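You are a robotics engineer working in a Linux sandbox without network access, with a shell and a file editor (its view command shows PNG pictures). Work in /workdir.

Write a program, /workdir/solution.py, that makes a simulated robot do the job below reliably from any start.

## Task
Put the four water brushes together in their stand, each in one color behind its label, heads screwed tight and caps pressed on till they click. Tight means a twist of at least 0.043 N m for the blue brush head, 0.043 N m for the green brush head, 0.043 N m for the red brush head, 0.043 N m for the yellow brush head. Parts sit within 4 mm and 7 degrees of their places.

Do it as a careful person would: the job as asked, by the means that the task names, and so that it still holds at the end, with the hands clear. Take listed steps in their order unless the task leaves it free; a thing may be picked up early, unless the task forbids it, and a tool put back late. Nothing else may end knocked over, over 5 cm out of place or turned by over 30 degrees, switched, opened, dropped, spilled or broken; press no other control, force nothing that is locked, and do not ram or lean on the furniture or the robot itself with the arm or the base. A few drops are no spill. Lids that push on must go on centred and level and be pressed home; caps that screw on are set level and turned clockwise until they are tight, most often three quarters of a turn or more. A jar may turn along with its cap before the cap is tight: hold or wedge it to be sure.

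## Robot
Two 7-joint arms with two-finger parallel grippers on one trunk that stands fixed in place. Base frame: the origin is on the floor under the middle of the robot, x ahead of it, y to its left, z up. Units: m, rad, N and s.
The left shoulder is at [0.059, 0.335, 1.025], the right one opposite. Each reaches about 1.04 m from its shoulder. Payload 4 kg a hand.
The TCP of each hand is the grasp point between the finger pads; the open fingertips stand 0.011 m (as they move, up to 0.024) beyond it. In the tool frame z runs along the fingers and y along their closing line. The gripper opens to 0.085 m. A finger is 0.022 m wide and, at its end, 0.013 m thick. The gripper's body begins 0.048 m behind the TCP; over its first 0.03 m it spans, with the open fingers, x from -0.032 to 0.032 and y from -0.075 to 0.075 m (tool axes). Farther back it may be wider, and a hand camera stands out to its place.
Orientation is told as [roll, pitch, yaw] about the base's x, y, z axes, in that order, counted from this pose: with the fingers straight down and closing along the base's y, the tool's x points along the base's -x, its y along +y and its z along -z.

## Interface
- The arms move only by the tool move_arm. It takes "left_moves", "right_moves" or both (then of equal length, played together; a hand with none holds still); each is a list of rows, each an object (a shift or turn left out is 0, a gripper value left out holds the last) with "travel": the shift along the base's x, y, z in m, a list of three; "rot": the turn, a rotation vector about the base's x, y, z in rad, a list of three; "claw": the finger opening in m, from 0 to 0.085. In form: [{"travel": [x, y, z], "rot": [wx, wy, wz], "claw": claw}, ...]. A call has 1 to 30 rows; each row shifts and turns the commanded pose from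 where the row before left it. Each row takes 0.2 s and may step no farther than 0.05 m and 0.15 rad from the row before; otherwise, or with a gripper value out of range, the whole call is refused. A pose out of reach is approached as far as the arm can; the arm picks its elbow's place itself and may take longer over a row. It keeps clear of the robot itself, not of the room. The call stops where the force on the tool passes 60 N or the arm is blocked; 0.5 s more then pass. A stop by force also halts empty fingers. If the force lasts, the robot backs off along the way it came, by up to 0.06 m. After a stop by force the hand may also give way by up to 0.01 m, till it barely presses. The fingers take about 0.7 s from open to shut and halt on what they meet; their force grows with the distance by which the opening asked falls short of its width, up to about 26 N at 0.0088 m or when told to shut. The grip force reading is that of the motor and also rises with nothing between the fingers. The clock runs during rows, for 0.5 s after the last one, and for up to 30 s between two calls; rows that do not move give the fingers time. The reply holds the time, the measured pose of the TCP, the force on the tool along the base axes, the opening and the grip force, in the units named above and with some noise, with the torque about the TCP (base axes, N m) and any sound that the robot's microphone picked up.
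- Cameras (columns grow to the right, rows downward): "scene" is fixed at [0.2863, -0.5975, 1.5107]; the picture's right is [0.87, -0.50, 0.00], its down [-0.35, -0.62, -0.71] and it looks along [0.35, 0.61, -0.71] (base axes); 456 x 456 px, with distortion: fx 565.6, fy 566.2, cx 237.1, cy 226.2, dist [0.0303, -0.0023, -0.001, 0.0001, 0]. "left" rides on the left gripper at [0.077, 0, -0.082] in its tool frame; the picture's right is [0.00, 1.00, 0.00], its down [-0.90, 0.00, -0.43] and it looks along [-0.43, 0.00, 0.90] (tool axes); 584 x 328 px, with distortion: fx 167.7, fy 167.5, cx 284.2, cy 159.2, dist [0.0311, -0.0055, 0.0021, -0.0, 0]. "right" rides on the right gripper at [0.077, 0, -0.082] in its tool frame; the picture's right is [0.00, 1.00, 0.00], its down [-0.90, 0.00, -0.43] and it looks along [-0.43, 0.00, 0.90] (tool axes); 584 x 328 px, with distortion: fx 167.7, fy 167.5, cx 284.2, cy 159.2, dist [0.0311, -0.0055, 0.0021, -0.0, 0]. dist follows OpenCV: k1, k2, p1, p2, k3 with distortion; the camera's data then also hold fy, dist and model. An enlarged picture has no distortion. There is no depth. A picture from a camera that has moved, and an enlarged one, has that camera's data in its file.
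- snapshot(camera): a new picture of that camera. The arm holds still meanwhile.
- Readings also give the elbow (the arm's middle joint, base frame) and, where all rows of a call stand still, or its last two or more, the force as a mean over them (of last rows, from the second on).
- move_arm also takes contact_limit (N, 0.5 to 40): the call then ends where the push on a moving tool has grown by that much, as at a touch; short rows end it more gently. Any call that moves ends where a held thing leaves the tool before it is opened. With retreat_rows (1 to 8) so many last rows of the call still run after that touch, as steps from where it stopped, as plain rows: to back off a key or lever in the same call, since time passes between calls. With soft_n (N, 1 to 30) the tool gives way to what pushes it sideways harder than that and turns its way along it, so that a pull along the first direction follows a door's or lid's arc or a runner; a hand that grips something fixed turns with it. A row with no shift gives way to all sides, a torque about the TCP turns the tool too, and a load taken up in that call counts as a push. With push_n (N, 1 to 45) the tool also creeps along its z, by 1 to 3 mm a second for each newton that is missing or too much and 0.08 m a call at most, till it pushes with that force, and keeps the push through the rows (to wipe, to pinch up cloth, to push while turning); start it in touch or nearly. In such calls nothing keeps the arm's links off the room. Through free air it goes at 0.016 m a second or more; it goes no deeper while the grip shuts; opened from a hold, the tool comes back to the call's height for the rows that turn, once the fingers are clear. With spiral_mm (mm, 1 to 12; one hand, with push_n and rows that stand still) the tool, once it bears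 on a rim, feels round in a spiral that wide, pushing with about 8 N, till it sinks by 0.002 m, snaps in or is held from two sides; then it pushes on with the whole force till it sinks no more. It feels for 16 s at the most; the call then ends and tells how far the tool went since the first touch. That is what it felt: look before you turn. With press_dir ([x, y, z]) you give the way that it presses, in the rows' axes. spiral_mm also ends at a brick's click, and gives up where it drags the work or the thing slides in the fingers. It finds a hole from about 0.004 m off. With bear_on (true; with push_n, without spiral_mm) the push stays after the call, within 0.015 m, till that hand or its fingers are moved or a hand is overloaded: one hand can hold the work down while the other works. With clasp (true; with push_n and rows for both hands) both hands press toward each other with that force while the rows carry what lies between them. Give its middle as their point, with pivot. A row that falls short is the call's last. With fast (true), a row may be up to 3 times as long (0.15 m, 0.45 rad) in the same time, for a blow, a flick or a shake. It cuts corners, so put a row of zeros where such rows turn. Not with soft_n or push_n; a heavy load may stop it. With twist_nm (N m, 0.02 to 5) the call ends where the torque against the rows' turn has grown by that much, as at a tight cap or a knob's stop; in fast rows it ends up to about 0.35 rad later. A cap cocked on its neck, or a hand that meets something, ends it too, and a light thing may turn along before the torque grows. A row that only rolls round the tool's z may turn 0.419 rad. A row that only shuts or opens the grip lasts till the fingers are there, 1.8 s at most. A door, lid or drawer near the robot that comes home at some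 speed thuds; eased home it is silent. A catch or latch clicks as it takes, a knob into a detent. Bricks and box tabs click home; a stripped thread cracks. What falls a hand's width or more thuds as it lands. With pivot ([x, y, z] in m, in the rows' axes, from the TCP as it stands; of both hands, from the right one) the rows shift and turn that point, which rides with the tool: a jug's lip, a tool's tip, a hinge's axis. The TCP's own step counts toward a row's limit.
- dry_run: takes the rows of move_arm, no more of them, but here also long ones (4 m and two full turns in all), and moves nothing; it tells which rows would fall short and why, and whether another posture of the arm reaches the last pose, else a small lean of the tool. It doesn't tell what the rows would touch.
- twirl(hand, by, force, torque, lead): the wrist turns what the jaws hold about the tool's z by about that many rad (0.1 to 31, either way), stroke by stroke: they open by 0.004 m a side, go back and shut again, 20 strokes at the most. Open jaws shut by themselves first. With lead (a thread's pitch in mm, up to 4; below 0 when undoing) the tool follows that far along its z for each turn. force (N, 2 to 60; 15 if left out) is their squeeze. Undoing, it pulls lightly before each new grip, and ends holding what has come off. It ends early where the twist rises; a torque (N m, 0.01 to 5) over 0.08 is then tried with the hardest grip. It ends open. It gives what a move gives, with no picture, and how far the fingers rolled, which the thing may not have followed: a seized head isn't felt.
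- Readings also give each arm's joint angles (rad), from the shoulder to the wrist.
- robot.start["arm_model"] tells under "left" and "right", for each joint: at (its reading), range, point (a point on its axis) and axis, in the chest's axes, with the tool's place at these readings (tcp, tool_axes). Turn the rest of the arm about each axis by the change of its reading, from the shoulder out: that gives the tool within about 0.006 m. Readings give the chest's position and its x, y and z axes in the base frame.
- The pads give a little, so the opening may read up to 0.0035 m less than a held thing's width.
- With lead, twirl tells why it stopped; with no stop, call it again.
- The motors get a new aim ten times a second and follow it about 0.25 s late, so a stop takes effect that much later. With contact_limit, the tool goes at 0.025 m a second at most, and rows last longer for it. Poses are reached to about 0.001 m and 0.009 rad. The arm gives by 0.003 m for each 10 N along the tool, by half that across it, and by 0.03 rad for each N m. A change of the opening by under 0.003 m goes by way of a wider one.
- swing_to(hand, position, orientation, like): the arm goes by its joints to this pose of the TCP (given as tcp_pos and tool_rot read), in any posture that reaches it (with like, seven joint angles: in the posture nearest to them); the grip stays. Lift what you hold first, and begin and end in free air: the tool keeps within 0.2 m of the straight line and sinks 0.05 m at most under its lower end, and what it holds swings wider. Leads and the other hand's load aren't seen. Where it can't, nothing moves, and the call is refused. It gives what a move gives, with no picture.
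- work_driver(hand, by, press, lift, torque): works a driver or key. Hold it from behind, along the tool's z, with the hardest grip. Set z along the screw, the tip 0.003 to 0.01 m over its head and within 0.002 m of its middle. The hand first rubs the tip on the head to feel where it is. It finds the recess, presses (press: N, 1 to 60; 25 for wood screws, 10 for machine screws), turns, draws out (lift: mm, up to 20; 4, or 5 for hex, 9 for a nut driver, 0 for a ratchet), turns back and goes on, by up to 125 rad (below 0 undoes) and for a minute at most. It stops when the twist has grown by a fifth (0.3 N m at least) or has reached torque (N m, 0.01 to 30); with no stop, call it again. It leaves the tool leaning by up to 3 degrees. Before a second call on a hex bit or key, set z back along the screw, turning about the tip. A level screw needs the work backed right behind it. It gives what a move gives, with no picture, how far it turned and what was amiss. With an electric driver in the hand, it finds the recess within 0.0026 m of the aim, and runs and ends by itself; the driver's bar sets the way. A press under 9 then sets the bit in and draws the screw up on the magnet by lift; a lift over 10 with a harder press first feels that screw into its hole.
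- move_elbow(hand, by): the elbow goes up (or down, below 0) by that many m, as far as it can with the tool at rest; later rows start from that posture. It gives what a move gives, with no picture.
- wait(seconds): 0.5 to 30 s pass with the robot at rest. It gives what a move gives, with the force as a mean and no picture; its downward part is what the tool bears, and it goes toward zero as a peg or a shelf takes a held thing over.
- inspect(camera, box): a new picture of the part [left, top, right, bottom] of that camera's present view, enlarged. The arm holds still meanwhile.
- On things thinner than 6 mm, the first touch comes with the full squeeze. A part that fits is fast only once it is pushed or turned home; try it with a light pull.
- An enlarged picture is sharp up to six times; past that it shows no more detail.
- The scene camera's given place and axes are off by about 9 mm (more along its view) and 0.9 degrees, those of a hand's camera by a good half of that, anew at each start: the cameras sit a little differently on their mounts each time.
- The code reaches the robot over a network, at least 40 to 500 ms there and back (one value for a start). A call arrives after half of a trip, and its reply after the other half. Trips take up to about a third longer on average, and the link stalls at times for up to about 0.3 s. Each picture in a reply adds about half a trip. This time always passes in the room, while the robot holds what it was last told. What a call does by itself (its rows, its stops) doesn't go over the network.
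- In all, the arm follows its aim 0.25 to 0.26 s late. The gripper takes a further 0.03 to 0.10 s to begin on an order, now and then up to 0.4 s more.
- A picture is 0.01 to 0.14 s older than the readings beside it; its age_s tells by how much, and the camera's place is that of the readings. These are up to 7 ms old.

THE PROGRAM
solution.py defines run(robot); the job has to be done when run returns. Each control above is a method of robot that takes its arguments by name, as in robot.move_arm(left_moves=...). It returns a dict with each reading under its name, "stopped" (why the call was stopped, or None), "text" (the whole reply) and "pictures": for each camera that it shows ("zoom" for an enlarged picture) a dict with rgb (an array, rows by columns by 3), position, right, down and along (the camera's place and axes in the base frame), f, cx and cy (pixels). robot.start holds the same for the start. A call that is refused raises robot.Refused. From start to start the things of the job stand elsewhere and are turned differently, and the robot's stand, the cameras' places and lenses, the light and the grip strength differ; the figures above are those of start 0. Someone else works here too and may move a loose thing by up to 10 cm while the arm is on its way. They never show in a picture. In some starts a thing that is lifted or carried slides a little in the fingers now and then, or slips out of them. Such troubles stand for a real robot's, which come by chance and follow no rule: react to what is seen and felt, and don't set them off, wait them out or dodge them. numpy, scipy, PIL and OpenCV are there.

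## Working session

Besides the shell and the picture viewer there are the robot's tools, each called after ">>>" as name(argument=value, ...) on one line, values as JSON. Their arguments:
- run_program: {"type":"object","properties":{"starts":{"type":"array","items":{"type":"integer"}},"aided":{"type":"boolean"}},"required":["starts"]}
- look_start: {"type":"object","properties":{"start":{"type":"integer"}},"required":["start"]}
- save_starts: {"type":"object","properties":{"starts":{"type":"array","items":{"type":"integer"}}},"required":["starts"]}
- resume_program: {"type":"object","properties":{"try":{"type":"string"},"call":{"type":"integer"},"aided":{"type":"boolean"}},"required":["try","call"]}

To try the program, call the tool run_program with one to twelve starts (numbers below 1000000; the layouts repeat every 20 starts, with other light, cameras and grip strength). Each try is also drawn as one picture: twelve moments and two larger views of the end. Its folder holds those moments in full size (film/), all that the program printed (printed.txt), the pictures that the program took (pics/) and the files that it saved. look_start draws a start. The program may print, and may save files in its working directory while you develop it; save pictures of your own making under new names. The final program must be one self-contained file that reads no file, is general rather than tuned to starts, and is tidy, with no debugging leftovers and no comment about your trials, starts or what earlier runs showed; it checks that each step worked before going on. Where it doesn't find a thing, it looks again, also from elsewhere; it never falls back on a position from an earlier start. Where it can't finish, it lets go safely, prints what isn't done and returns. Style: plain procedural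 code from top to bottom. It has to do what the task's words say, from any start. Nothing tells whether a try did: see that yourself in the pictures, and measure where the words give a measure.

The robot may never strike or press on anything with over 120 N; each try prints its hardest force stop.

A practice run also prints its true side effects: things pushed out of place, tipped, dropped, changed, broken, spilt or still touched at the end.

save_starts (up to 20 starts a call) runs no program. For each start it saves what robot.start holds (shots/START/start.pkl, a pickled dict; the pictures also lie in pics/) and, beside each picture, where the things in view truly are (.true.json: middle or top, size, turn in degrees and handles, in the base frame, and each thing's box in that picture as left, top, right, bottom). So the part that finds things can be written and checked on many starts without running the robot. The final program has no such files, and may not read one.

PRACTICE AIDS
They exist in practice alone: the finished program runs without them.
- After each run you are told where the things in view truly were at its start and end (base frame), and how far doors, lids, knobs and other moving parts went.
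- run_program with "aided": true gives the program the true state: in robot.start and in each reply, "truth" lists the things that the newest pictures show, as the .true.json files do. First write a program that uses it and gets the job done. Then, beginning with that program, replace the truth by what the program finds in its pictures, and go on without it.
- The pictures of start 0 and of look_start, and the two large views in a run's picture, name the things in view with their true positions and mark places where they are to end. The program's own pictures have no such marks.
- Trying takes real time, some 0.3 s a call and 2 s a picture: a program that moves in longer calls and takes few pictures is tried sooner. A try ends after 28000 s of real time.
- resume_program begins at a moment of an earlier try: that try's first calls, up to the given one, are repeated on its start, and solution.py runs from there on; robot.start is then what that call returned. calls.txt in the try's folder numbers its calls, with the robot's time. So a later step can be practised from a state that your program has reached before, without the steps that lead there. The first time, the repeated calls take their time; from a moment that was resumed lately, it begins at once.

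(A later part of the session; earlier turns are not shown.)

```bash
cd /workdir; ls; cat build.sh; wc -l src/*; cat src/dev.py
```

```text
__pycache__
build.sh
cal.py
cal2.py
e.py
ed.py
lg.sh
mk.sh
mock.py
mont.py
off.py
pics
plan_test.py
refit_test.py
runs
shots
solution.py
src
src_014
src_015
src_018
start0
surv_test.py
tl.sh
v
watch2.py
watch_test.py
xlib.py
#!/bin/bash
# usage: build.sh tail.py... ; builds solution.py from the sources
cd /workdir/src; cat a_base.py b_motion.py c_vision.py "$@" > ../solution.py; python -m py_compile ../solution.py
  164 src/a_base.py
  274 src/b_motion.py
  363 src/c_vision.py
  670 src/d_task.py
   93 src/dev.py
   27 src/z_collect.py
   54 src/z_swing.py
   18 src/z_test.py
 1663 total


# ======================= dev harness (not in the final program)
import pickle, time, traceback, copy, os
np.set_printoptions(precision=4,suppress=True,linewidth=220)
TRUTH={}; DEV={'n':0,'calls':0}; LOG=open('log.txt','w')
_print=print
def print(*a,**k):
    _print('[%6.1f]'%READINGS.get('time',0),*a,**k); _print('[%6.1f]'%READINGS.get('time',0),'>>',*a,file=LOG,flush=True)
def log(*a): _print('[%6.1f]'%READINGS.get('time',0),*a,file=LOG,flush=True)
_call=call
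def call(control,**kw):
    DEV['calls']+=1
    try: r=_call(control,**kw)
    except Exception as e: log(DEV['calls'],control,'RAISED',repr(e),READINGS.get('stopped'),np.degrees(kw.get('like',0)).round()); raise
    for t in r.get('truth',[]) or []: TRUTH[t['name']]=t
    h='left' if 'left_moves' in kw else 'right' if 'right_moves' in kw else kw.get('hand') or kw.get('camera') or DEV.get('h','right')
    DEV['h']=h
    extra=[l for l in r.get('text','').split('\n') if not l.startswith(('left_','right_','chest','time','stopped in')) and 'joints allow' not in l]
    opts={k:(np.round(v,4).tolist() if k=='pivot' else v) for k,v in kw.items() if not k.endswith('_moves') and k not in('hand','position','orientation','like','press_dir')}
    who=[f.name for f in traceback.extract_stack()[:-1] if f.name not in('call','play','move_to','move_by','<genexpr>','<listcomp>','g')][-2:]
    if control in('dry_run','inspect'):
        if control=='inspect' or 'fall short' in r['text']: log(DEV['calls'],control,who,h,opts,str(extra)[:400] if control=='dry_run' else '')
    else:
        p,R=tool_pose(h)
        log(DEV['calls'],control,who,h,len(kw.get(h+'_moves',[])),opts,'p',p,'yaw %.0f tilt %.0f'%(yaw_of(R),np.degrees(np.arcsin(-R[2,0]))),'F',r[h+'_wrist_force'],'M',r[h+'_wrist_torque'],'w',r[h+'_width'],'j',np.round(r[h+'_joint angles'],1).tolist(),('STOP '+r['stopped'][:150]) if r['stopped'] else '',str(extra)[:300] if extra else '')
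    return r
_make_view=make_view
def make_view(hand,shot,hands):
    v=_make_view(hand,shot,hands); DEV['n']+=1; v['id']=DEV['n']
    who=[f.name for f in traceback.extract_stack()[:-1] if f.name not in('picture','watch_picture','<genexpr>','<listcomp>','g')][-1]
    name='v%03d_%s_%s'%(DEV['n'],who,hand); log('   VIEW',name,'skew',_mm(v['told'][0]-shot['position']))
    d=dict(hand=hand,shot={k:x for k,x in shot.items() if k!='rgb'},hands=hands,truth=dict(TRUTH),tools={h:tool_pose(h) for h in SIDE},
           state=dict(MOUNT=MOUNT,SCENE=SCENE,LOOSE=LOOSE,STACKED=STACKED,LOAD=LOAD,DONE=DONE),time=READINGS['time'],calls=DEV['calls'])
    pickle.dump(d,open(name+'.pkl','wb')); cv2.imwrite(name+'.png',shot['rgb'][...,::-1])
    return v
def _hook(name,after):
    f=globals()[name]
    def g(*a,**k):
        t=time.process_time(); r=f(*a,**k)
        try: log('   #',name,'(%.1fs)'%(time.process_time()-t),after(r,*a,**k))
        except Exception as e: log('   # hook error',name,repr(e))
        return r
    g.__name__=name; globals()[name]=g
def _mm(v): return (1000*np.asarray(v)).round(1).tolist()
def _tru(kind,colour):
    t=TRUTH.get(f'{colour} brush {kind}'); return t and (t['centre'],t['foot_top_z'],t['tilt'],t['yaw'])
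def _lean(p): return np.degrees(p[1][:2,2]).round(1).tolist()
def _parts(r,view,centre,radius):
    return 'r %.3f'%radius+''.join('\n        %s %s mid %s axis %s floor %.1f score %.2f true %s'%(p['kind'],p['colour'],_mm(place(p['pose'],LENGTH[p['kind']]/2*UP)),p['pose'][1][:,2].round(2).tolist(),1000*(p['floor']-SCENE['table']),p['score'],_tru(p['kind'],p['colour'])) for p in r)
_hook('spot_parts',_parts)
_hook('fit_stand',lambda r,views,reach:(bool(r),[round(float(stand_agreement(v,SCENE["stand"])),2) for v in views],_mm(SCENE['stand'][0]),round(float(azimuth(SCENE['stand'][1][:,0])),2),TRUTH.get('water brush stand',{}).get('centre'),TRUTH.get('water brush stand',{}).get('yaw')))
_hook('calibrate',lambda r,h:(h,_mm(MOUNT[h]),_mm(SCENE['stand'][0]),round(float(azimuth(SCENE['stand'][1][:,0])),2),list(SCENE['slots'])))
_hook('locate',lambda r,views,kind,colour:(kind,colour,len(views),'rel',_mm(place(inverse(socket(colour,SEAT[kind])),place(r[0],(.03*UP if kind=='barrel' else 0*UP)))-(.03*UP if kind=='barrel' else 0)),'lean',_lean(r[0]),'score %.2f'%r[1]))
_hook('choose_grip',lambda r,h,part,view=None,tried=():(h,'tried',len(tried),r and (_mm(place(r['tool'],PADS)),'yaw',round(yaw_of(r['tool'][1])),'tilt',round(np.degrees(np.arcsin(-r['tool'][1][2,0]))),'at',_mm(place(inverse(r['grip']),PADS)[2]),'open',_mm(r['opening']),'makeshift',bool(r['makeshift']),'peg',view and float(peg_risk(view,part,r['tool'])),'room',_mm(clearance(r['tool'],hand_boxes(r['opening']),obstacles(part))))))
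_hook('still_there',lambda r,view,part:(bool(r),'share %.2f'%view['paint'][part['colour']][draw(view,body(part['kind']),part['pose'])==1].mean()))
_hook('fit_either_way',lambda r,views,kind,colour,pose:('shift',_mm(r['pose'][0]-pose[0]),_parts([r],0,0,0)[16:]))
_hook('put_down',lambda r,h:_parts(LOOSE[-1:],0,0,0)[16:])
_pic=picture
def picture(*a):
    DEV['last']=_pic(*a); return DEV['last']
_swing=swing; DROPPED=[]
def swing(hand,start,goal,splits=2):
    part=LOAD[hand]; rng=DEV.setdefault('rng',np.random.default_rng(int(1e4*sum(map(abs,ROBOT['link'].start['left_tcp_pos'])))+DEV.get('seed',0)))
    if part and not part['makeshift'] and splits==2 and (part['kind'],part['colour']) not in DROPPED and rng.random()<DEV.get('slip',0):
        DROPPED.append((part['kind'],part['colour'])); _swing(hand,start,start+rng.random()*(goal-start),0)
        log('   FORCED DROP',part['kind'],part['colour'],_mm(held_bottom(hand)))
        ROBOT['link'].move_arm(**{hand+'_moves':[{'claw':0.026}]}); call('move_arm',**{hand+'_moves':[{'claw':0.0}]})
    return _swing(hand,start,goal,splits)
_mg=measure_grip
def measure_grip(hand,view):
    part=LOAD[hand]; g=part['grip']
    try: _mg(hand,view)
    finally:
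        n=part['grip']; pose=compose(tool_pose(hand),n)
        log('   # measure_grip',part['kind'],part['colour'],'shift',_mm(n[0]-g[0]),'turn %.1f'%np.degrees(rotvec(n[1]@g[1].T)[1]),'score %.2f %.2f'%tuple(agreement(v,part['colour'],body(part['kind']),pose) for v in (view,DEV['last'])),'bottom',_mm(pose[0]),'true',_tru(part['kind'],part['colour']))
_hook('aim',lambda r,h,v,n:('mouth',_mm(r[0]),'bottom-mouth',_mm(held_bottom(h)-r[0]),'yaws',round(r[1][0]),round(r[1][-1])))
_hook('enter',lambda r,h,mouth:_mm(held_bottom(h)-mouth))
_hook('press',lambda r,h,*a,**k:_mm(held_bottom(h)-socket(LOAD[h]['colour'],SEAT[LOAD[h]['kind']])[0]))
_hook('swivel',lambda r,h,*a,**k:LOAD[h] and _mm(held_bottom(h)-socket(LOAD[h]['colour'],SEAT['head'])[0]))
_hook('twist',lambda r,h,c,n:(round(r,3),n))
_mount=mount
class Abort(BaseException): pass
def mount(kind,colour,attempt):
    if attempt>=DEV.get('limit',99): raise Abort('too many setbacks')
    log('=== MOUNT',kind,colour,attempt); _mount(kind,colour,attempt); log('=== OK',kind,colour,_tru(kind,colour))
_run=run
def run(robot):
    for t in robot.start.get('truth',[]) or []: TRUTH[t['name']]=t
    try: _run(robot)
    except Abort as e: print('ABORT',e)
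    finally: log('cpu',time.process_time())
DEV['limit']=99; DEV['slip']=0.0 if os.environ.get('MOCK') else 0.22
```

```bash
cd /workdir; cat src/a_base.py src/b_motion.py
```

```text
"""Puts four water brushes together in their stand: all barrels, then all heads, then all caps.

One hand carries a part while the other hand's camera watches from the side. Things are found by
fitting the outlines of their shapes to their colour in the pictures. A pose is a pair
(position, rotation matrix) in the base frame; angles are in degrees.
"""
import itertools

import cv2
import numpy as np
from scipy.ndimage import uniform_filter1d
from scipy.spatial.transform import Rotation

MM = 0.001
AHEAD, ACROSS, UP = np.eye(3)
CORNERS = np.vstack([np.eye(3), -np.eye(3)])
KINDS = ("barrel", "head", "cap")
OTHER = {"left": "right", "right": "left"}
SIDE = {"left": 1, "right": -1}

# Hue, hue tolerance and least saturation of each colour.
COLOURS = {"blue": (212, 24, 0.32), "green": (134, 26, 0.34), "red": (2, 13, 0.45), "yellow": (52, 12, 0.54)}

# A part is a stack of convex pieces (coloured or not, rings); a ring is (height, half width,
# half depth, corner radius) in mm. A part's origin is the middle of its bottom end.
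SHAPES = {
    "barrel": [(True, [(0, 8, 5.5, 3.7), (1.2, 9, 6.5, 4.7), (77, 9, 6.5, 4.7), (82, 7.3, 5.3, 4)]),
               (True, [(82, 3.8, 3.8, 3.8), (87.2, 3.8, 3.8, 3.8), (90, 3, 3, 3)])],
    "head": [(True, [(0, 6.9, 6.9, 6.9), (1.2, 7.9, 7.9, 7.9), (21.5, 7.9, 7.9, 7.9), (22.5, 6.9, 6.9, 6.9)]),
             (False, [(22.5, 4.3, 4.3, 4.3), (30, 4.3, 4.3, 4.3), (38.7, 1.8, 1.8, 1.8)])],
    "cap": [(True, [(0, 6.75, 6.75, 6.75), (4.5, 6.75, 6.75, 6.75)]),
            (False, [(4.5, 6.75, 6.75, 6.75), (8.8, 6.75, 6.75, 6.75)]),
            (True, [(8.8, 6.75, 6.75, 6.75), (40.5, 6.75, 6.75, 6.75), (42, 5.5, 5.5, 5.5)])],
}
LENGTH = {"barrel": 90 * MM, "head": 54 * MM, "cap": 42 * MM}
SHAFT = {"barrel": 82 * MM, "head": 22.5 * MM, "cap": 42 * MM}
WIDTH = {"barrel": 18 * MM, "head": 16 * MM, "cap": 13.5 * MM}
THICKNESS = {"barrel": 13 * MM, "head": 16 * MM, "cap": 13.5 * MM}
COLOUR_MIDDLE = {"barrel": 43 * MM, "head": 11 * MM, "cap": 25 * MM}
FREE_END = {"barrel": 38 * MM, "head": 7.5 * MM, "cap": 17 * MM}

# Heights over the floor of a hole at which a part first meets its place, and at which it is home.
MOUTH = {"barrel": 30.1 * MM, "head": 90 * MM, "cap": 136 * MM}
SEAT = {"barrel": 0.0, "head": 82 * MM, "cap": 104 * MM}
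CAUGHT = {"barrel": 6 * MM, "head": 1.3 * MM, "cap": 20 * MM}

# The torque of a tight head (N m), the torque for each degree that a grip gives, and the angle by
# which a barrel can turn either way in its hole.
TIGHT, SPRING, PLAY = 0.043, 0.038, 5.5

# How much wider than a part the fingers open, how high over its place a part is looked at, how far
# the open hand rises to get clear of a part, and the tilts of the tool against a part's axis.
GAP, HOVER, WITHDRAWAL = 15 * MM, 14 * MM, 55 * MM
TILTS = [0] + [sign * tilt for tilt in (8, 15, 22, 30, 38, 47, 55, 65, 75, 90, 105) for sign in (1, -1)]

# The cost from which on a grip does not serve to mount a part.
MAKESHIFT = 12

# The stand's frame has its origin in the middle of its top, x along the row and y toward the holes.
STAND_HEIGHT = 42.1 * MM
SLOTS = np.array([-90, -30, 30, 90]) * MM
LABEL = (24 * MM, 6.5 * MM, 2 * MM)
LABEL_Y, HOLE_Y = -26.7 * MM, 7 * MM
BOARD, RESTS = 8 * MM, 16 * MM

UPPER_ARM, FOREARM, HAND_LENGTH = 0.4208, 0.3143, 0.3095
FARTHEST_ASIDE = 0.64
JOINT_LOW = np.array([-110, 8, 22, -165, 10, -163])
JOINT_HIGH = np.array([110, 110, 141, 165, 112, 163])
PADS = np.array([0.0, 0.0, 0.015])
CAMERA_PLACE = np.array([0.077, 0.0, -0.082])
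CAMERA_AXES = np.array([[0, 1, 0], [-0.9026, 0, -0.4305], [-0.4305, 0, 0.9026]]).T

ROBOT = {}      # the link to the robot and the places of its shoulders
READINGS = {}   # the newest readings
MOUNT = {}      # for each hand, how its camera differs from what is told of it
LOAD = {}       # for each hand, the part in it
SCENE = {}      # the table's height, the stand's pose and the order of its labels
LOOSE = []      # the parts that were seen lying or standing about
STACKED = {}    # for each colour, how many parts are in the stand
DONE = set()    # the (kind, colour) that were checked to be home


class Setback(Exception):
    """A step did not come out as it should."""


# ---------------------------------------------------------------- geometry

def turn(axis, degrees):
    return Rotation.from_rotvec(np.radians(degrees) * np.asarray(axis, float)).as_matrix()


def rotvec(rotation):
    return Rotation.from_matrix(rotation).as_rotvec()


def unit(vector):
    return vector / np.linalg.norm(vector)


def arccos(cosine):
    return np.degrees(np.arccos(np.clip(cosine, -1, 1)))


def azimuth(vector):
    return np.degrees(np.arctan2(vector[1], vector[0]))


def direction(bearing, elevation=0.0):
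    a, e = np.radians([bearing, elevation])
    return np.array([np.cos(e) * np.cos(a), np.cos(e) * np.sin(a), np.sin(e)])


def wrap(degrees, period=360):
    return (degrees + period / 2) % period - period / 2


def attitude(yaw, tilt):
    """Tool rotation with level jaws; at yaw 0 a positive tilt points the fingers forward."""
    across, fingers = direction(yaw + 90), direction(yaw, tilt - 90)
    return np.column_stack([direction(yaw + 180, -tilt), across, fingers])


def yaw_of(rotation):
    return azimuth(rotation[:, 1]) - 90


def place(pose, points):
    return pose[0] + np.asarray(points) @ pose[1].T


def compose(a, b):
    return place(a, b[0]), a[1] @ b[1]


def inverse(pose):
    return -pose[0] @ pose[1], pose[1].T


def shifted(pose, shift):
    return pose[0] + shift, pose[1]


def ring(height, half_width, half_depth, corner):
    angles = np.radians(np.arange(6, 360, 12))
    rays = np.column_stack([np.cos(angles), np.sin(angles)])
    outline = np.sign(rays) * [half_width - corner, half_depth - corner] + corner * rays
    return np.column_stack([outline, np.full(len(rays), height)])


def body(kind, above=0.0):
    """The pieces of a part, from this height on."""
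    return [(coloured, np.maximum(MM * np.vstack([ring(*r) for r in rings]), [-1, -1, above]))
            for coloured, rings in SHAPES[kind]]


def label_body(colour):
    return [(True, ring(0, *LABEL) + [SCENE["slots"][colour], LABEL_Y, 0])]


def socket(colour, height=0.0):
    """The upright pose at this height over the floor of a colour's hole."""
    return compose(SCENE["stand"], (np.array([SCENE["slots"][colour], HOLE_Y, height - MOUTH["barrel"]]), np.eye(3)))


# ---------------------------------------------------------------- the hands and the room they need

def tool_pose(hand):
    rotation = Rotation.from_euler("xyz", READINGS[hand + "_tool_rot"]).as_matrix() @ attitude(0, 0)
    return np.array(READINGS[hand + "_tcp_pos"]), rotation


def wrist_of(pose):
    return place(pose, -HAND_LENGTH * UP)


def hand_boxes(opening):
    """Boxes (lower corner, upper corner) in the tool frame that enclose the hand; the pads come first."""
    half, tip = opening / 2, 0.0237 - 0.0127 * (max(opening, 0) / 0.085) ** 2.3
    finger = np.array([[[-0.011, half, tip - 0.0375], [0.011, half + 0.0075, tip]],
                       [[-0.011, half + 0.005, tip - 0.045], [0.011, half + 0.014, tip - 0.006]],
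                       [[-0.0195, half, -0.06], [0.0195, half + 0.034, tip - 0.042]]])
    mirrored = finger.copy()
    mirrored[:, :, 1] = -finger[:, ::-1, 1]
    rest = [[[-0.032, -0.06, -0.078], [0.032, 0.06, -0.048]],
            [[-0.04, -0.06, -0.15], [0.04, 0.06, -0.078]],
            [[0.058, -0.02, -0.12], [0.108, 0.02, -0.068]],
            [[-0.047, -0.048, -0.22], [0.085, 0.048, -0.15]],
            [[-0.047, -0.047, -0.35], [0.047, 0.047, -0.22]]]
    return np.concatenate([np.stack([finger, mirrored], axis=1).reshape(6, 2, 3), rest])


def bulk(hand):
    """The hand's boxes with one more for the part in it."""
    boxes, part = hand_boxes(READINGS[hand + "_width"]), LOAD[hand]
    if part is None:
        return boxes
    ends = place(part["grip"], [0 * UP, LENGTH[part["kind"]] * UP])
    return np.concatenate([boxes, [[ends.min(axis=0) - 0.007, ends.max(axis=0) + 0.007]]])


def lowest(pose, boxes):
    return pose[0][2] + np.minimum(boxes[:, 0] * pose[1][2], boxes[:, 1] * pose[1][2]).sum(axis=1).min()


def balls_at(points, radius):
    return np.column_stack([points, np.full(len(points), radius)])


def part_balls(kind, pose):
    heights = np.arange(0.006, LENGTH[kind] - 0.002, 0.006)
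    radii = np.where((kind == "head") & (heights > 0.025), 0.004, WIDTH[kind] / 2)
    return np.column_stack([place(pose, np.outer(heights, UP)), radii])


def forearm_balls(hand, pose):
    swivel, lean = posture(hand, pose)[:2]
    elbow = ROBOT[hand + " shoulder"] + UPPER_ARM * direction(swivel, 90 - lean)
    return balls_at(np.linspace(elbow, wrist_of(pose), 8), 0.052)


def arm_balls(hand, pose):
    """Balls (x, y, z, radius) that fill a forearm and its hand with narrowly opened fingers."""
    side = [[0, 0.02, 0.006, 0.019], [0, 0.03, -0.036, 0.03], [0, 0.022, -0.08, 0.046], [0, 0.022, -0.125, 0.048]]
    balls = np.vstack([side, np.multiply(side, [1, -1, 1, 1]), [0.083, 0, -0.094, 0.035], [0.045, 0, -0.185, 0.055],
                       [[0, 0, z, 0.055] for z in np.arange(-0.16, -0.36, -0.04)]])
    return np.vstack([np.column_stack([place(pose, balls[:, :3]), balls[:, 3]]), forearm_balls(hand, pose)])


def obstacles(skip=None):
    """Balls that fill the stand, the leaflet, the brushes and the loose parts, but for one colour or part."""
    balls = [np.zeros((1, 4))]
    if "stand" in SCENE:
        top = [(x, y, -0.008) for x in np.linspace(-0.119, 0.119, 21) for y in np.linspace(-0.044, 0.044, 8)]
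        balls += [balls_at(place(SCENE["stand"], top), 0.008), SCENE["leaflet"]]
        balls += [part_balls(kind, socket(colour, SEAT[kind]))
                  for colour in COLOURS if colour != skip for kind in KINDS[:STACKED[colour]]]
    balls += [part_balls(part["kind"], part["pose"]) for part in LOOSE if part is not skip]
    return np.vstack(balls)


def clearance(pose, boxes, balls):
    local = place(inverse(pose), balls[:, :3])[:, None]
    beyond = np.maximum(boxes[:, 0] - local, local - boxes[:, 1])
    distance = np.linalg.norm(np.maximum(beyond, 0), axis=2) + np.minimum(beyond.max(axis=2), 0)
    return (distance.min(axis=1) - balls[:, 3]).min()


def arm_clearance(hand, pose, boxes, balls):
    forearm = forearm_balls(hand, pose)[:, None]
    gaps = np.linalg.norm(forearm[..., :3] - balls[:, :3], axis=2) - forearm[..., 3] - balls[:, 3]
    return min(clearance(pose, boxes, balls), gaps.min())


def posture(hand, pose):
    """The angles of the joints 1, 2 and 4 to 7 that reach a pose with the elbow at its highest."""
    wrist = wrist_of(pose) - ROBOT[hand + " shoulder"]
    span = np.linalg.norm(wrist)
    lean = arccos(wrist[2] / span) - arccos((span ** 2 + UPPER_ARM ** 2 - FOREARM ** 2) / (2 * span * UPPER_ARM))
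    bend = arccos((span ** 2 - UPPER_ARM ** 2 - FOREARM ** 2) / (2 * UPPER_ARM * FOREARM))
    local = attitude(azimuth(wrist), 180 - lean - bend).T @ pose[1]
    return np.array([azimuth(wrist), lean, bend,
                     -azimuth(local[:, 2]), arccos(local[2, 2]), azimuth(local[2])])


def pose_at(hand, joints):
    swivel, lean, bend, roll, pitch, spin = joints
    forearm = attitude(swivel, 180 - lean - bend)
    rotation = forearm @ Rotation.from_euler("ZYZ", [-roll, pitch, 180 - spin], degrees=True).as_matrix()
    arm = UPPER_ARM * direction(swivel, 90 - lean) + FOREARM * forearm[:, 2] + HAND_LENGTH * rotation[:, 2]
    return ROBOT[hand + " shoulder"] + arm, rotation


def joint_angles(hand, joints):
    """A posture as the seven readings of that arm, in degrees."""
    return np.insert(joints, 2, 0) * np.where(np.arange(7) % 2, 1, -SIDE[hand])


def in_reach(hand, *poses):
    """Whether the arm reaches these poses one after the other and keeps away from the sides of the room."""
    postures = np.array([posture(hand, pose) for pose in poses])
    return (((postures > JOINT_LOW) & (postures < JOINT_HIGH)).all() and (abs(np.diff(postures, axis=0)) < 90).all()
            and all(max(abs(pose[0][1]), abs(wrist_of(pose)[1])) < FARTHEST_ASIDE for pose in poses))


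# ---------------------------------------------------------------- moving

def loose_part(part, pose, floor):
    return {"kind": part["kind"], "colour": part["colour"], "pose": pose, "floor": floor, "score": 1}


def call(control, **arguments):
    """Runs a control of the robot; a part that leaves the fingers is a setback."""
    reply = getattr(ROBOT["link"], control)(**arguments)
    READINGS.update(reply)
    for hand, part in LOAD.items():
        if part is not None and READINGS[hand + "_width"] < 6 * MM:
            set_opening(hand, WIDTH[part["kind"]] + GAP)
            below = np.append(place(tool_pose(hand), PADS)[:2], SCENE["table"])
            LOOSE.append(loose_part(part, (below + COLOUR_MIDDLE[part["kind"]] * ACROSS, turn(AHEAD, 90)), below[2]))
            raise Setback("it left the fingers")
    return reply


def play(hand, rows, may_stop=False, **options):
    for first in range(0, len(rows), 30):
        reply = call("move_arm", **{hand + "_moves": rows[first:first + 30]}, **options)
        if reply["stopped"] and not may_stop:
            raise Setback(reply["stopped"])
        if reply["stopped"]:
            break
    return reply


def rows_through(poses):
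    return [{"travel": (b[0] - a[0]).tolist(), "rot": rotvec(b[1] @ a[1].T).tolist()}
            for a, b in zip(poses, poses[1:])]


def line(start, goal, step):
    shift, spin = goal[0] - start[0], rotvec(goal[1] @ start[1].T)
    count = int(max(np.linalg.norm(shift) / step, np.linalg.norm(spin) / 0.14)) + 1
    return [(start[0] + s * shift, Rotation.from_rotvec(s * spin).as_matrix() @ start[1])
            for s in np.linspace(0, 1, count + 1)]


def move_to(hand, goal, step=0.035, **options):
    return play(hand, rows_through(line(tool_pose(hand), goal, step)), **options)


def move_by(hand, shift, step=0.035, **options):
    return move_to(hand, shifted(tool_pose(hand), shift), step, **options)


def set_opening(hand, opening):
    LOAD[hand] = None
    play(hand, [{"claw": opening}], may_stop=True)


def settle(hand, goal, tolerance):
    """Creeps up on a pose; the arm overshoots small corrections, so each takes out only a share."""
    for _ in range(5):
        now = tool_pose(hand)
        miss, spin = goal[0] - now[0], rotvec(goal[1] @ now[1].T)
        weighted = np.linalg.norm(miss * [1, 1, 0.4])
        askew = np.linalg.norm(spin) > 0.012
        if weighted < tolerance and not askew:
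            return
        share = 0.75 if weighted > 1.5 * MM else 0.5
        move_to(hand, (now[0] + share * miss, Rotation.from_rotvec(0.6 * askew * spin).as_matrix() @ now[1]))


def swing(hand, start, goal, splits=2):
    """Goes by the joints from one posture to the next, in halves if need be; tells whether there was a way."""
    position, rotation = pose_at(hand, goal)
    orientation = Rotation.from_matrix(rotation @ attitude(0, 0).T).as_euler("xyz")
    try:
        reply = call("swing_to", hand=hand, position=position.tolist(), orientation=orientation.tolist(),
                     like=np.radians(joint_angles(hand, goal)).tolist())
    except ROBOT["link"].Refused:
        middle = (start + goal) / 2
        return splits > 0 and swing(hand, start, middle, splits - 1) and swing(hand, middle, goal, splits - 1)
    if reply["stopped"]:
        raise Setback(reply["stopped"])
    return True


def raised(hand, pose, floor, boxes):
    """The pose lifted until all of the hand is over the floor, and drawn into reach."""
    lifted = shifted(pose, max(0, floor - lowest(pose, boxes)) * UP)
    outward = direction(posture(hand, pose)[0])
    choices = (shifted(lifted, step * outward) for step in sorted(np.arange(-15, 16) / 100, key=abs))
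    return next((choice for choice in choices if in_reach(hand, choice)), lifted)


def postures_between(first, last, strides):
    return np.linspace(first, last, int(max(abs(last - first) / strides)) + 2)


def crossings(hand, start, goal, floor, boxes):
    """Ways between two poses as lists of postures; a part is carried in a straight line if the arm can do so."""
    strides = np.array([45, 45, 45, 70, 70, 140]) * (1 if LOAD[hand] is None else 0.6)
    stages = postures_between(posture(hand, start), posture(hand, goal), strides)
    if LOAD[hand] is not None:
        straight = [raised(hand, (point, pose_at(hand, joints)[1]), floor, boxes)
                    for point, joints in zip(np.linspace(start[0], goal[0], len(stages)), stages)]
        if in_reach(hand, *straight):
            yield [posture(hand, pose) for pose in straight]
    yield stages


def route(hand, goal, least):
    """The postures of the lowest clear crossing from above the tool to above the goal, or None."""
    start, boxes = tool_pose(hand), bulk(hand)
    balls = np.vstack([obstacles(), arm_balls(OTHER[hand], tool_pose(OTHER[hand]))])
    for floor in SCENE["table"] + np.arange(least, 0.3, 0.015):
        up, down = raised(hand, start, floor, boxes), raised(hand, goal, floor, boxes)
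        legs = [[arm_clearance(hand, pose, boxes, balls) for pose in line(end, over, 0.01)]
                for end, over in ((start, up), (goal, down))]
        if not in_reach(hand, goal, down) or any(min(leg) < min(leg[0], 0.01) - 0.004 for leg in legs):
            continue
        for stages in crossings(hand, up, down, floor, boxes):
            poses = (pose_at(hand, joints) for first, last in zip(stages, stages[1:])
                     for joints in postures_between(first, last, [1, 1, 1, 2, 2, 5]))
            if all(lowest(pose, boxes) > SCENE["table"] + 0.068 and arm_clearance(hand, pose, boxes, balls)
                   > min(0.014, 0.004 + np.linalg.norm(pose[0] - up[0]) / 5) for pose in poses):
                return stages
    return None


def travel(hand, goal):
    """Goes up, across and down to the goal; tells whether there was a clear way."""
    usual = joint_angles(hand, posture(hand, tool_pose(hand)))
    twisted = abs(np.degrees(READINGS[hand + "_joint angles"]) - usual)[4:].max() > 90
    stages = route(hand, goal, 0.25 if twisted else 0.075)
    if stages is None:
        return False
    up, down = pose_at(hand, stages[0]), pose_at(hand, stages[-1])
    if np.linalg.norm(up[0] - tool_pose(hand)[0]) > 3 * MM:
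        move_to(hand, up)
    if not all(swing(hand, first, last) for first, last in zip(stages, stages[1:])):
        return False
    if np.linalg.norm(down[0] - goal[0]) > 2 * MM:
        play(hand, rows_through(line(down, goal, 0.02)), contact_limit=6)
    return True


def withdraw(hand):
    """Takes a hand out to its side, with a part in it over the table; tells whether there was a way."""
    position = np.array([SCENE["stand"][0][0] if LOAD[hand] else 0.46, 0.38 * SIDE[hand], SCENE["table"] + 0.22])
    rotations = [tool_pose(hand)[1]] * bool(LOAD[hand]) + [attitude(yaw * SIDE[hand], 0) for yaw in (120, 40, 200)]
    return any(travel(hand, (position, rotation)) for rotation in rotations)


def park(hand):
    if not (withdraw(hand) or withdraw(OTHER[hand]) and withdraw(hand)):
        raise Setback(f"the {hand} hand finds no way out")
```

```bash
cd /workdir; cat src/c_vision.py
```

```text
# ---------------------------------------------------------------- pictures

def camera_pose(hand, tool):
    mount = MOUNT[hand]
    nominal = compose(tool, (CAMERA_PLACE, CAMERA_AXES))
    return compose(nominal, (mount[:3], Rotation.from_rotvec(mount[3:6]).as_matrix()))


def eye(view, mount=None):
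    mount = MOUNT[view["hand"]] if mount is None else mount
    return compose(view["told"], (mount[:3], Rotation.from_rotvec(mount[3:6]).as_matrix()))


def project(view, points, mount=None):
    mount = MOUNT[view["hand"]] if mount is None else mount
    local = place(inverse(eye(view, mount)), points)
    return view["centre"] + view["f"] * (1 + mount[6]) * local[..., :2] / np.maximum(local[..., 2:], 0.004)


def on_level(view, pixel, height):
    """Where the ray through a pixel meets the level plane at this height."""
    origin, axes = eye(view)
    ray = axes @ np.append((pixel - view["centre"]) / (view["f"] * (1 + MOUNT[view["hand"]][6])), 1)
    return origin + ray * (height - origin[2]) / min(ray[2], -1e-3)


def pixels_per_metre(view, point):
    return view["f"] / max(place(inverse(eye(view)), point)[2], 0.02)


def ramp(values, width):
    return np.clip(values / width + 0.5, 0, 1)


def make_view(hand, shot, screens):
    """A picture with a map of each colour, in which dim reflections beside a coloured thing do not count."""
    axes = Rotation.from_matrix(np.column_stack([shot["right"], shot["down"], shot["along"]])).as_matrix()
    smooth = cv2.GaussianBlur(shot["rgb"].astype(np.float32), (0, 0), 0.8)
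    hue, saturation, value = cv2.split(cv2.cvtColor(smooth, cv2.COLOR_RGB2HSV))
    chroma, paint = saturation * value, {}
    for colour, (middle, spread, least) in COLOURS.items():
        match = ramp(spread - abs(wrap(hue - middle)), 5) * ramp(saturation - least, 0.12) * ramp(chroma - 5, 4)
        strongest_near = cv2.dilate(match * chroma, np.ones((31, 31), np.uint8))
        paint[colour] = match * ramp(chroma / (strongest_near + 1) - 0.2, 0.1)
    return {"hand": hand, "told": (place(tool_pose(hand), CAMERA_PLACE), axes), "f": shot["f"],
            "centre": np.array([shot["cx"], shot["cy"]]), "smooth": smooth, "paint": paint,
            "wood": (abs(hue - 24) < 20) & (saturation > 0.3), "glare": value > 245, "screens": screens}


def picture(hand, points, margin):
    """An enlarged picture of these points and a margin around them."""
    call("wait", seconds=0.5)
    lens = ROBOT["link"].start["pictures"][hand]
    size = np.array(lens["rgb"].shape[1::-1])
    padded = np.reshape(points, (-1, 1, 3)) + margin * CORNERS
    local = place(inverse(camera_pose(hand, tool_pose(hand))), padded.reshape(-1, 3))
    pixels = np.clip([lens["cx"], lens["cy"]] + lens["f"] * local[:, :2] / np.maximum(local[:, 2:], 0.02), 0, size)
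    half = size * max((np.ptp(pixels, axis=0) / size).max(), 1 / 5.8) / 2
    middle = np.clip((pixels.min(axis=0) + pixels.max(axis=0)) / 2, half, size - half)
    box = [int(round(edge)) for edge in (*(middle - half), *(middle + half))]
    shot = call("inspect", camera=hand, box=box)["pictures"]["zoom"]
    hands = [place(tool_pose(side), list(itertools.product(*box.T)))
             for side in SIDE for box in hand_boxes(READINGS[side + "_width"])[:7]]
    brushes = [place(socket(colour, SEAT[kind]), 1.05 * points) for colour in COLOURS
               for kind in KINDS[:STACKED[colour]] for _, points in body(kind, MOUTH[kind] * (kind == "barrel"))]
    return make_view(hand, shot, (hands, brushes))


def viewpoints(hand, points, bearings, elevation, distance):
    """Tool poses from which the camera sees all the points clear of the fingers, the best ones first."""
    now, boxes = posture(hand, tool_pose(hand)), bulk(hand)
    rotations = np.array([attitude(yaw, tilt) for yaw in range(0, 360, 15) for tilt in range(-50, 61, 10)])
    options = []
    for (rank, bearing), higher, farther in itertools.product(enumerate(bearings), (0, 10, 20), (0, 0.04, 0.08)):
        origin = points[0] + (distance + farther) * direction(bearing, elevation + higher)
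        sight = (points - origin) @ rotations @ CAMERA_AXES
        across, down = (sight[..., :2] / np.maximum(sight[..., 2:], MM)).T
        for k in np.flatnonzero(((abs(across) < 1.2) & (down > -0.82) & (down < 0.05)).all(axis=0)):
            pose = (origin - rotations[k] @ CAMERA_PLACE, rotations[k])
            if lowest(pose, boxes) > SCENE["table"] + 0.07 and in_reach(hand, pose):
                joints = posture(hand, pose)
                cost = (rank / 4 + higher / 8 + farther / 0.05 + across[0, k] ** 2 + (down[0, k] + 0.3) ** 2
                        + abs(joints - now).max() / 150 + max(0, 30 - joints[4]) / 20)
                options.append((cost, pose))
    return [pose for _, pose in sorted(options, key=lambda option: option[0])]


def in_sight(points, origin, screens):
    sight = np.linspace(points, [origin], 25)[4:].reshape(-1, 1, 3)
    return (np.linalg.norm(sight - screens[:, :3], axis=2) - screens[:, 3]).min() > 0.007


def look(hand, points, bearings, elevation, distance, reserved=()):
    """Brings the hand's camera to about this elevation and distance from the first of the points.

    Nothing may hide the first two points. The bearings come in the order of preference. The reserved
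    poses are kept free for the other hand, which will be in the first of them when the picture is taken.
    """
    points, boxes = np.array(points), bulk(hand)
    poses = viewpoints(hand, points, bearings, elevation, distance)

    for _ in range(2):
        balls = [obstacles()] + [arm_balls(OTHER[hand], pose) for pose in (*reserved, tool_pose(OTHER[hand]))]
        screens, balls = np.vstack(balls[:2]), np.vstack(balls)
        screens = screens[np.linalg.norm(screens[:, :2] - points[0, :2], axis=1) > 0.035]
        other_wrist = wrist_of(tool_pose(OTHER[hand]))
        suitable = (pose for pose in poses if SIDE[hand] * (wrist_of(pose) - other_wrist)[1] > 0
                    and arm_clearance(hand, pose, boxes, balls) > 0.016
                    and in_sight(points[:2], place(pose, CAMERA_PLACE), screens))
        if any(travel(hand, pose) for pose in itertools.islice(suitable, 12)):
            return
        park(OTHER[hand])
    raise Setback(f"the {hand} camera finds no place to look from")


def around(bearing):
    return bearing + np.array([0, 12, -12, 24, -24, 40, -40])


# ---------------------------------------------------------------- fitting outlines

def sample(image, pixels):
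    pixels = np.asarray(pixels, np.float32)
    grid = pixels.reshape(-1, 1, 2) if pixels.ndim == 2 else pixels
    values = cv2.remap(image, grid[..., 0], grid[..., 1], cv2.INTER_LINEAR, borderMode=cv2.BORDER_REPLICATE)
    return values[:, 0] if pixels.ndim == 2 else values


def fill(mask, pixels, value):
    hull = cv2.convexHull(np.clip(pixels, -3000, 3000).astype(np.float32))
    cv2.fillConvexPoly(mask, np.round(hull * 16).astype(np.int32), value, shift=4)


def draw(view, pieces, pose, mount=None):
    """An image of the body: 1 where its colour shows, 2 where another piece does, 3 where it is hidden."""
    origin = eye(view)[0]
    mask = np.zeros(view["glare"].shape, np.uint8)
    rays = np.array([place(pose, points.mean(axis=0)) - origin for _, points in pieces])
    for k in np.argsort(-np.linalg.norm(rays, axis=1)):
        fill(mask, project(view, place(pose, pieces[k][1]), mount), 1 if pieces[k][0] else 2)
    for screens, axes, margin in zip(view["screens"], (3, 2), (4 * MM, -8 * MM)):
        for corners in screens:
            behind = np.linalg.norm((corners.mean(axis=0) - origin)[:axes]) - np.linalg.norm(rays.mean(axis=0)[:axes])
            if behind < margin and place(inverse(eye(view)), corners)[:, 2].min() > 0.01:
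                fill(mask, project(view, corners), 3)
    mask[:3], mask[-3:], mask[:, :3], mask[:, -3:] = 3, 3, 3, 3
    return mask


def mask_at(mask, pixels):
    columns, rows = np.clip(np.round(pixels).astype(int), 0, np.array(mask.shape[::-1]) - 1).T
    return mask[rows, columns]


def outline(mask, pixels, wanted=1):
    """Spots on the visible outline, as a matrix that blends the corners, with outward normals."""
    corners = np.vstack(pixels)
    blends, normals, first = [], [], 0
    for piece in pixels:
        hull = first + cv2.convexHull(piece.astype(np.float32), returnPoints=False)[:, 0]
        first += len(piece)
        edges = corners[np.roll(hull, -1)] - corners[hull]
        lengths = np.linalg.norm(edges, axis=1) + 1e-9
        along = np.arange(0, lengths.sum(), max(2.5, lengths.sum() / 150))
        k = np.searchsorted(np.cumsum(lengths)[:-1], along, side="right")
        share = 1 - (np.cumsum(lengths)[k] - along) / lengths[k]
        blend = np.zeros((len(k), len(corners)))
        blend[np.arange(len(k)), hull[k]] = 1 - share
        blend[np.arange(len(k)), np.roll(hull, -1)[k]] += share
        blends.append(blend)
        normals.append(edges[k][:, ::-1] * [1, -1] / lengths[k, None])
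    blends, normals = np.vstack(blends), np.vstack(normals)
    ahead, behind = (mask_at(mask, blends @ corners + step * normals) for step in (1.8, -1.8))
    kept = ((ahead == wanted) != (behind == wanted)) & (ahead != 3) & (behind != 3)
    return blends[kept], (normals * np.where(behind == wanted, 1, -1)[:, None])[kept]


def find_edges(view, colour, spots, normals, scale, reach):
    """How far along each normal the colour's edge lies, in pixels, and how sure that is."""
    inner, outer = int(max(2, 1.8 * MM * scale)), int(max(2, MM * scale))
    reach = max(reach * scale, 0.6)
    half = int(2.5 * reach) + inner + 3
    steps = np.arange(-half, half + 1)
    probes = spots[:, None] + steps[:, None] * normals[:, None]
    slope = np.linalg.norm(np.gradient(sample(view["smooth"], probes), axis=1), axis=2)
    before, after = np.roll(slope, 1, axis=1), np.roll(slope, -1, axis=1)
    weight = (slope >= before) * (slope > after) * slope ** 2 / (slope ** 2 + 12)
    if colour:
        paint = sample(view["paint"][colour], probes)
        inside = np.roll(uniform_filter1d(paint, inner, axis=1), (inner + 1) // 2, axis=1)
        outside = np.roll(uniform_filter1d(paint, outer, axis=1), -(outer // 2 + 2), axis=1)
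        weight *= np.clip(2.5 * inside - 0.2, 0, 1) * (1 - outside) ** 2
    found = steps + np.clip(0.5 * (after - before) / (2 * slope - before - after + 1e-6), -0.5, 0.5)
    weight *= np.exp(-0.5 * (found / reach) ** 2) * (abs(steps) < half - inner)
    total = weight.sum(axis=1) + 1e-9
    return (weight * found).sum(axis=1) / total, total / (total + 0.2)


def fit(jobs, arrange, count, reach):
    """Fits unknowns, each of standard deviation 1, so that bodies cover their colour in the views.

    A job is (view, colour, pieces); arrange(unknowns) gives the bodies' pose and the camera's mount.
    """
    def pixels_at(unknowns):
        pose, mount = arrange(unknowns)
        return [[project(view, place(pose, points), mount) for _, points in pieces] for view, _, pieces in jobs]

    unknowns = np.zeros(count)
    for reach in np.geomspace(reach, 0.18 * MM, 4 + int(2.5 * np.log2(reach / (0.18 * MM)))):
        pose, mount = arrange(unknowns)
        now = pixels_at(unknowns)
        nudged = [pixels_at(unknowns + 0.01 * step) for step in np.eye(count)]
        stiffness, pull = np.eye(count), -unknowns
        for k, (view, colour, pieces) in enumerate(jobs):
            blends, normals = outline(draw(view, pieces, pose, mount), now[k])
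            if len(blends) < 5:
                continue
            corners, scale = np.vstack(now[k]), pixels_per_metre(view, place(pose, pieces[0][1].mean(axis=0)))
            offsets, weights = find_edges(view, colour, blends @ corners, normals, scale, reach)
            slopes = np.column_stack([(blends @ (np.vstack(other[k]) - corners) * normals).sum(axis=1) / 0.01
                                      for other in nudged])
            weights *= min(1, 25 / len(weights)) / (0.3 ** 2 + (0.3 * reach * scale) ** 2)
            stiffness = stiffness + slopes.T @ (weights[:, None] * slopes)
            pull = pull + slopes.T @ (weights * offsets)
        unknowns = unknowns + np.linalg.solve(stiffness, pull)
    return arrange(unknowns)


def fit_pose(jobs, pose, shifts, turns, reach, pivot=None):
    """Fits a pose that is uncertain by these shifts (m) and these turns (degrees) about the pivot."""
    pivot = pose[0] if pivot is None else pivot
    shifts, turns = np.reshape(shifts, (-1, 3)), np.reshape(turns, (-1, 3))

    def arrange(unknowns):
        spin = turn(unknowns[len(shifts):] @ turns, 1)
        return (pivot + unknowns[:len(shifts)] @ shifts + spin @ (pose[0] - pivot), spin @ pose[1]), None

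    return fit(jobs, arrange, len(shifts) + len(turns), reach)[0]


def agreement(view, colour, pieces, pose, wanted=1):
    """From 0 to 1: how well the picture shows this body at this pose."""
    pixels = [project(view, place(pose, points)) for _, points in pieces]
    mask = draw(view, pieces, pose)
    mask[view["glare"] & (mask == 1) & (view["paint"][colour] < 0.5)] = 3
    blends, normals = outline(mask, pixels, wanted)
    if len(blends) < 10 or not (mask == wanted).any():
        return 0.0
    scale = pixels_per_metre(view, place(pose, pieces[0][1].mean(axis=0)))
    sure = find_edges(view, colour if wanted == 1 else None, blends @ np.vstack(pixels), normals, scale, 0.3 * MM)[1]
    share = view["paint"][colour][mask == wanted].mean()
    return min(1, 1.25 * sure.mean()) * (share if wanted == 1 else 1 - share)


def blobs(view, colour, height, thinnest):
    """Patches of a colour as (middle, length, bearing, image), laid onto the level plane at this height."""
    shape = np.array(view["glare"].shape[::-1])
    size = int(np.clip(thinnest * pixels_per_metre(view, on_level(view, shape / 2, height)), 1, 15))
    mask = cv2.morphologyEx((view["paint"][colour] > 0.5).astype(np.uint8), cv2.MORPH_OPEN,
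                            cv2.getStructuringElement(cv2.MORPH_ELLIPSE, (size, size)))
    found = []
    for contour in cv2.findContours(mask, cv2.RETR_EXTERNAL, cv2.CHAIN_APPROX_SIMPLE)[0]:
        if cv2.contourArea(contour) > 15:
            hull = np.array([on_level(view, pixel, height)[:2] for pixel in cv2.convexHull(contour)[:, 0]])
            middle, sides, angle = cv2.minAreaRect(hull.astype(np.float32))
            image = cv2.drawContours(np.zeros_like(mask), [contour], 0, 1, -1) > 0
            found.append((np.array([*middle, height]), max(sides), angle + 90 * (sides[1] > sides[0]), image))
    return found


# ---------------------------------------------------------------- the stand and the cameras

def stand_agreement(view, pose):
    """The mean agreement of the two labels that show best."""
    return np.mean(sorted(agreement(view, colour, label_body(colour), pose) for colour in COLOURS)[-2:])


def fit_stand(views, reach):
    """Corrects the stand's pose if all the views show it about there, and tells whether they do."""
    jobs = [(view, colour, label_body(colour)) for view in views for colour in COLOURS]
    pose = fit_pose(jobs, SCENE["stand"], reach * np.eye(3)[:2], 4 * UP, reach)
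    if min(stand_agreement(view, pose) for view in views) < 0.45:
        return False
    SCENE["stand"] = pose
    return True


def spot_stand(view):
    """Looks for the row of four labels with the wooden top behind it, and reads their order."""
    height = SCENE["table"] + STAND_HEIGHT
    marks = [(colour, middle) for colour in COLOURS for middle, length, _, _ in blobs(view, colour, height, 4 * MM)
             if 0.025 < length < 0.07]
    patch = np.array([(x, LABEL_Y + y, 0) for x in np.linspace(-0.02, 0.02, 5) for y in (-0.002, 0.002)])
    top = np.array([(x, y, 0) for x in np.linspace(-0.115, 0.115, 12) for y in (-0.005, 0.025, 0.04)])
    orders = [tuple(SCENE["slots"])] if "slots" in SCENE else list(itertools.permutations(COLOURS))
    best = (3.1, None, None)
    for (first, a), (second, b) in itertools.permutations(marks, 2):
        for i, j in itertools.combinations(range(4), 2):
            if first == second or abs(np.linalg.norm(b - a) / (SLOTS[j] - SLOTS[i]) - 1) > 0.15:
                continue
            rotation = turn(UP, azimuth(b - a))
            pose = ((a + b) / 2 - rotation @ [(SLOTS[i] + SLOTS[j]) / 2, LABEL_Y, 0], rotation)
            labels = [project(view, place(pose, patch + [slot, 0, 0])) for slot in SLOTS]
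            shown = {colour: [sample(view["paint"][colour], label).mean() for label in labels] for colour in COLOURS}
            wood = mask_at(view["wood"], project(view, place(pose, top))).mean()
            for order in orders:
                score = sum(shown[colour][k] for k, colour in enumerate(order)) + wood
                if score > best[0]:
                    best = (score, pose, order)
    if best[1] is not None:
        SCENE["stand"], SCENE["slots"] = best[1], dict(zip(best[2], SLOTS))
        leaflet = [(0.13 + 0.5 * z, y, z - STAND_HEIGHT) for y in np.linspace(-0.2, 0.2, 15)
                   for z in np.linspace(0, 0.26, 10)]
        SCENE.setdefault("leaflet", balls_at(best[1][0] + leaflet, 0.03))
    return best[1] is not None


def find_stand(hand):
    """Looks down on the table from one place after another until the stand shows."""
    for x, y in ((0.5, 0), (0.56, 0.08), (0.42, -0.05), (0.52, 0.25), (0.52, -0.25)):
        pose = (np.array([x, y + 0.05 * SIDE[hand], SCENE["table"] + 0.3]), attitude(10 * SIDE[hand], 15))
        if travel(hand, raised(hand, pose, 0, bulk(hand))):
            area = [(x + ahead, y + aside, SCENE["table"]) for ahead in (-0.08, 0.24) for aside in (-0.2, 0.2)]
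            if spot_stand(picture(hand, area, 0.0)):
                return
    raise Setback("the stand is not to be seen")


def calibration_views(hand):
    views = []
    labels = place(SCENE["stand"], [(slot, LABEL_Y, 0) for slot in SLOTS])
    for yaw, tilt, distance in ((20, 35, 0.2), (100, -22, 0.22), (170, -35, 0.19), (180, 0, 0.25), (265, 45, 0.19),
                                (270, 60, 0.3), (320, 55, 0.22)):
        for share in (1, 0.7, 0.4, 0):
            rotation = attitude(yaw * SIDE[hand], share * tilt)
            sight = rotation @ CAMERA_AXES @ [0, -0.33, 0.94]
            pose = (labels.mean(axis=0) - distance * sight - rotation @ CAMERA_PLACE, rotation)
            pose = raised(hand, pose, SCENE["table"] + 0.09, bulk(hand))
            if posture(hand, pose)[4] > 20 and travel(hand, pose):
                views.append(picture(hand, labels, 0.035))
                break
    return views


def calibrate(hand):
    """Finds how the camera sits on its hand from views of the labels from several sides."""
    for _ in range(3):
        views, stand = calibration_views(hand), SCENE["stand"]

        def arrange(unknowns):
            pose = (stand[0] + unknowns[:3] * [0.01, 0.01, 0.005], turn(UP, 3 * unknowns[3]) @ stand[1])
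            return pose, unknowns[4:] * [0.005, 0.005, 0.005, 0.008, 0.008, 0.008, 0.006]

        jobs = [(view, colour, label_body(colour)) for view in views for colour in COLOURS]
        SCENE["stand"], MOUNT[hand] = fit(jobs, arrange, 11, 9 * MM)
        if len(views) >= 4 and min(stand_agreement(view, SCENE["stand"]) for view in views) > 0.5:
            SCENE["table"] = SCENE["stand"][0][2] - STAND_HEIGHT
            return
        MOUNT[hand] = np.zeros(7)
        find_stand(hand)
    raise Setback(f"the {hand} camera could not be calibrated")
```

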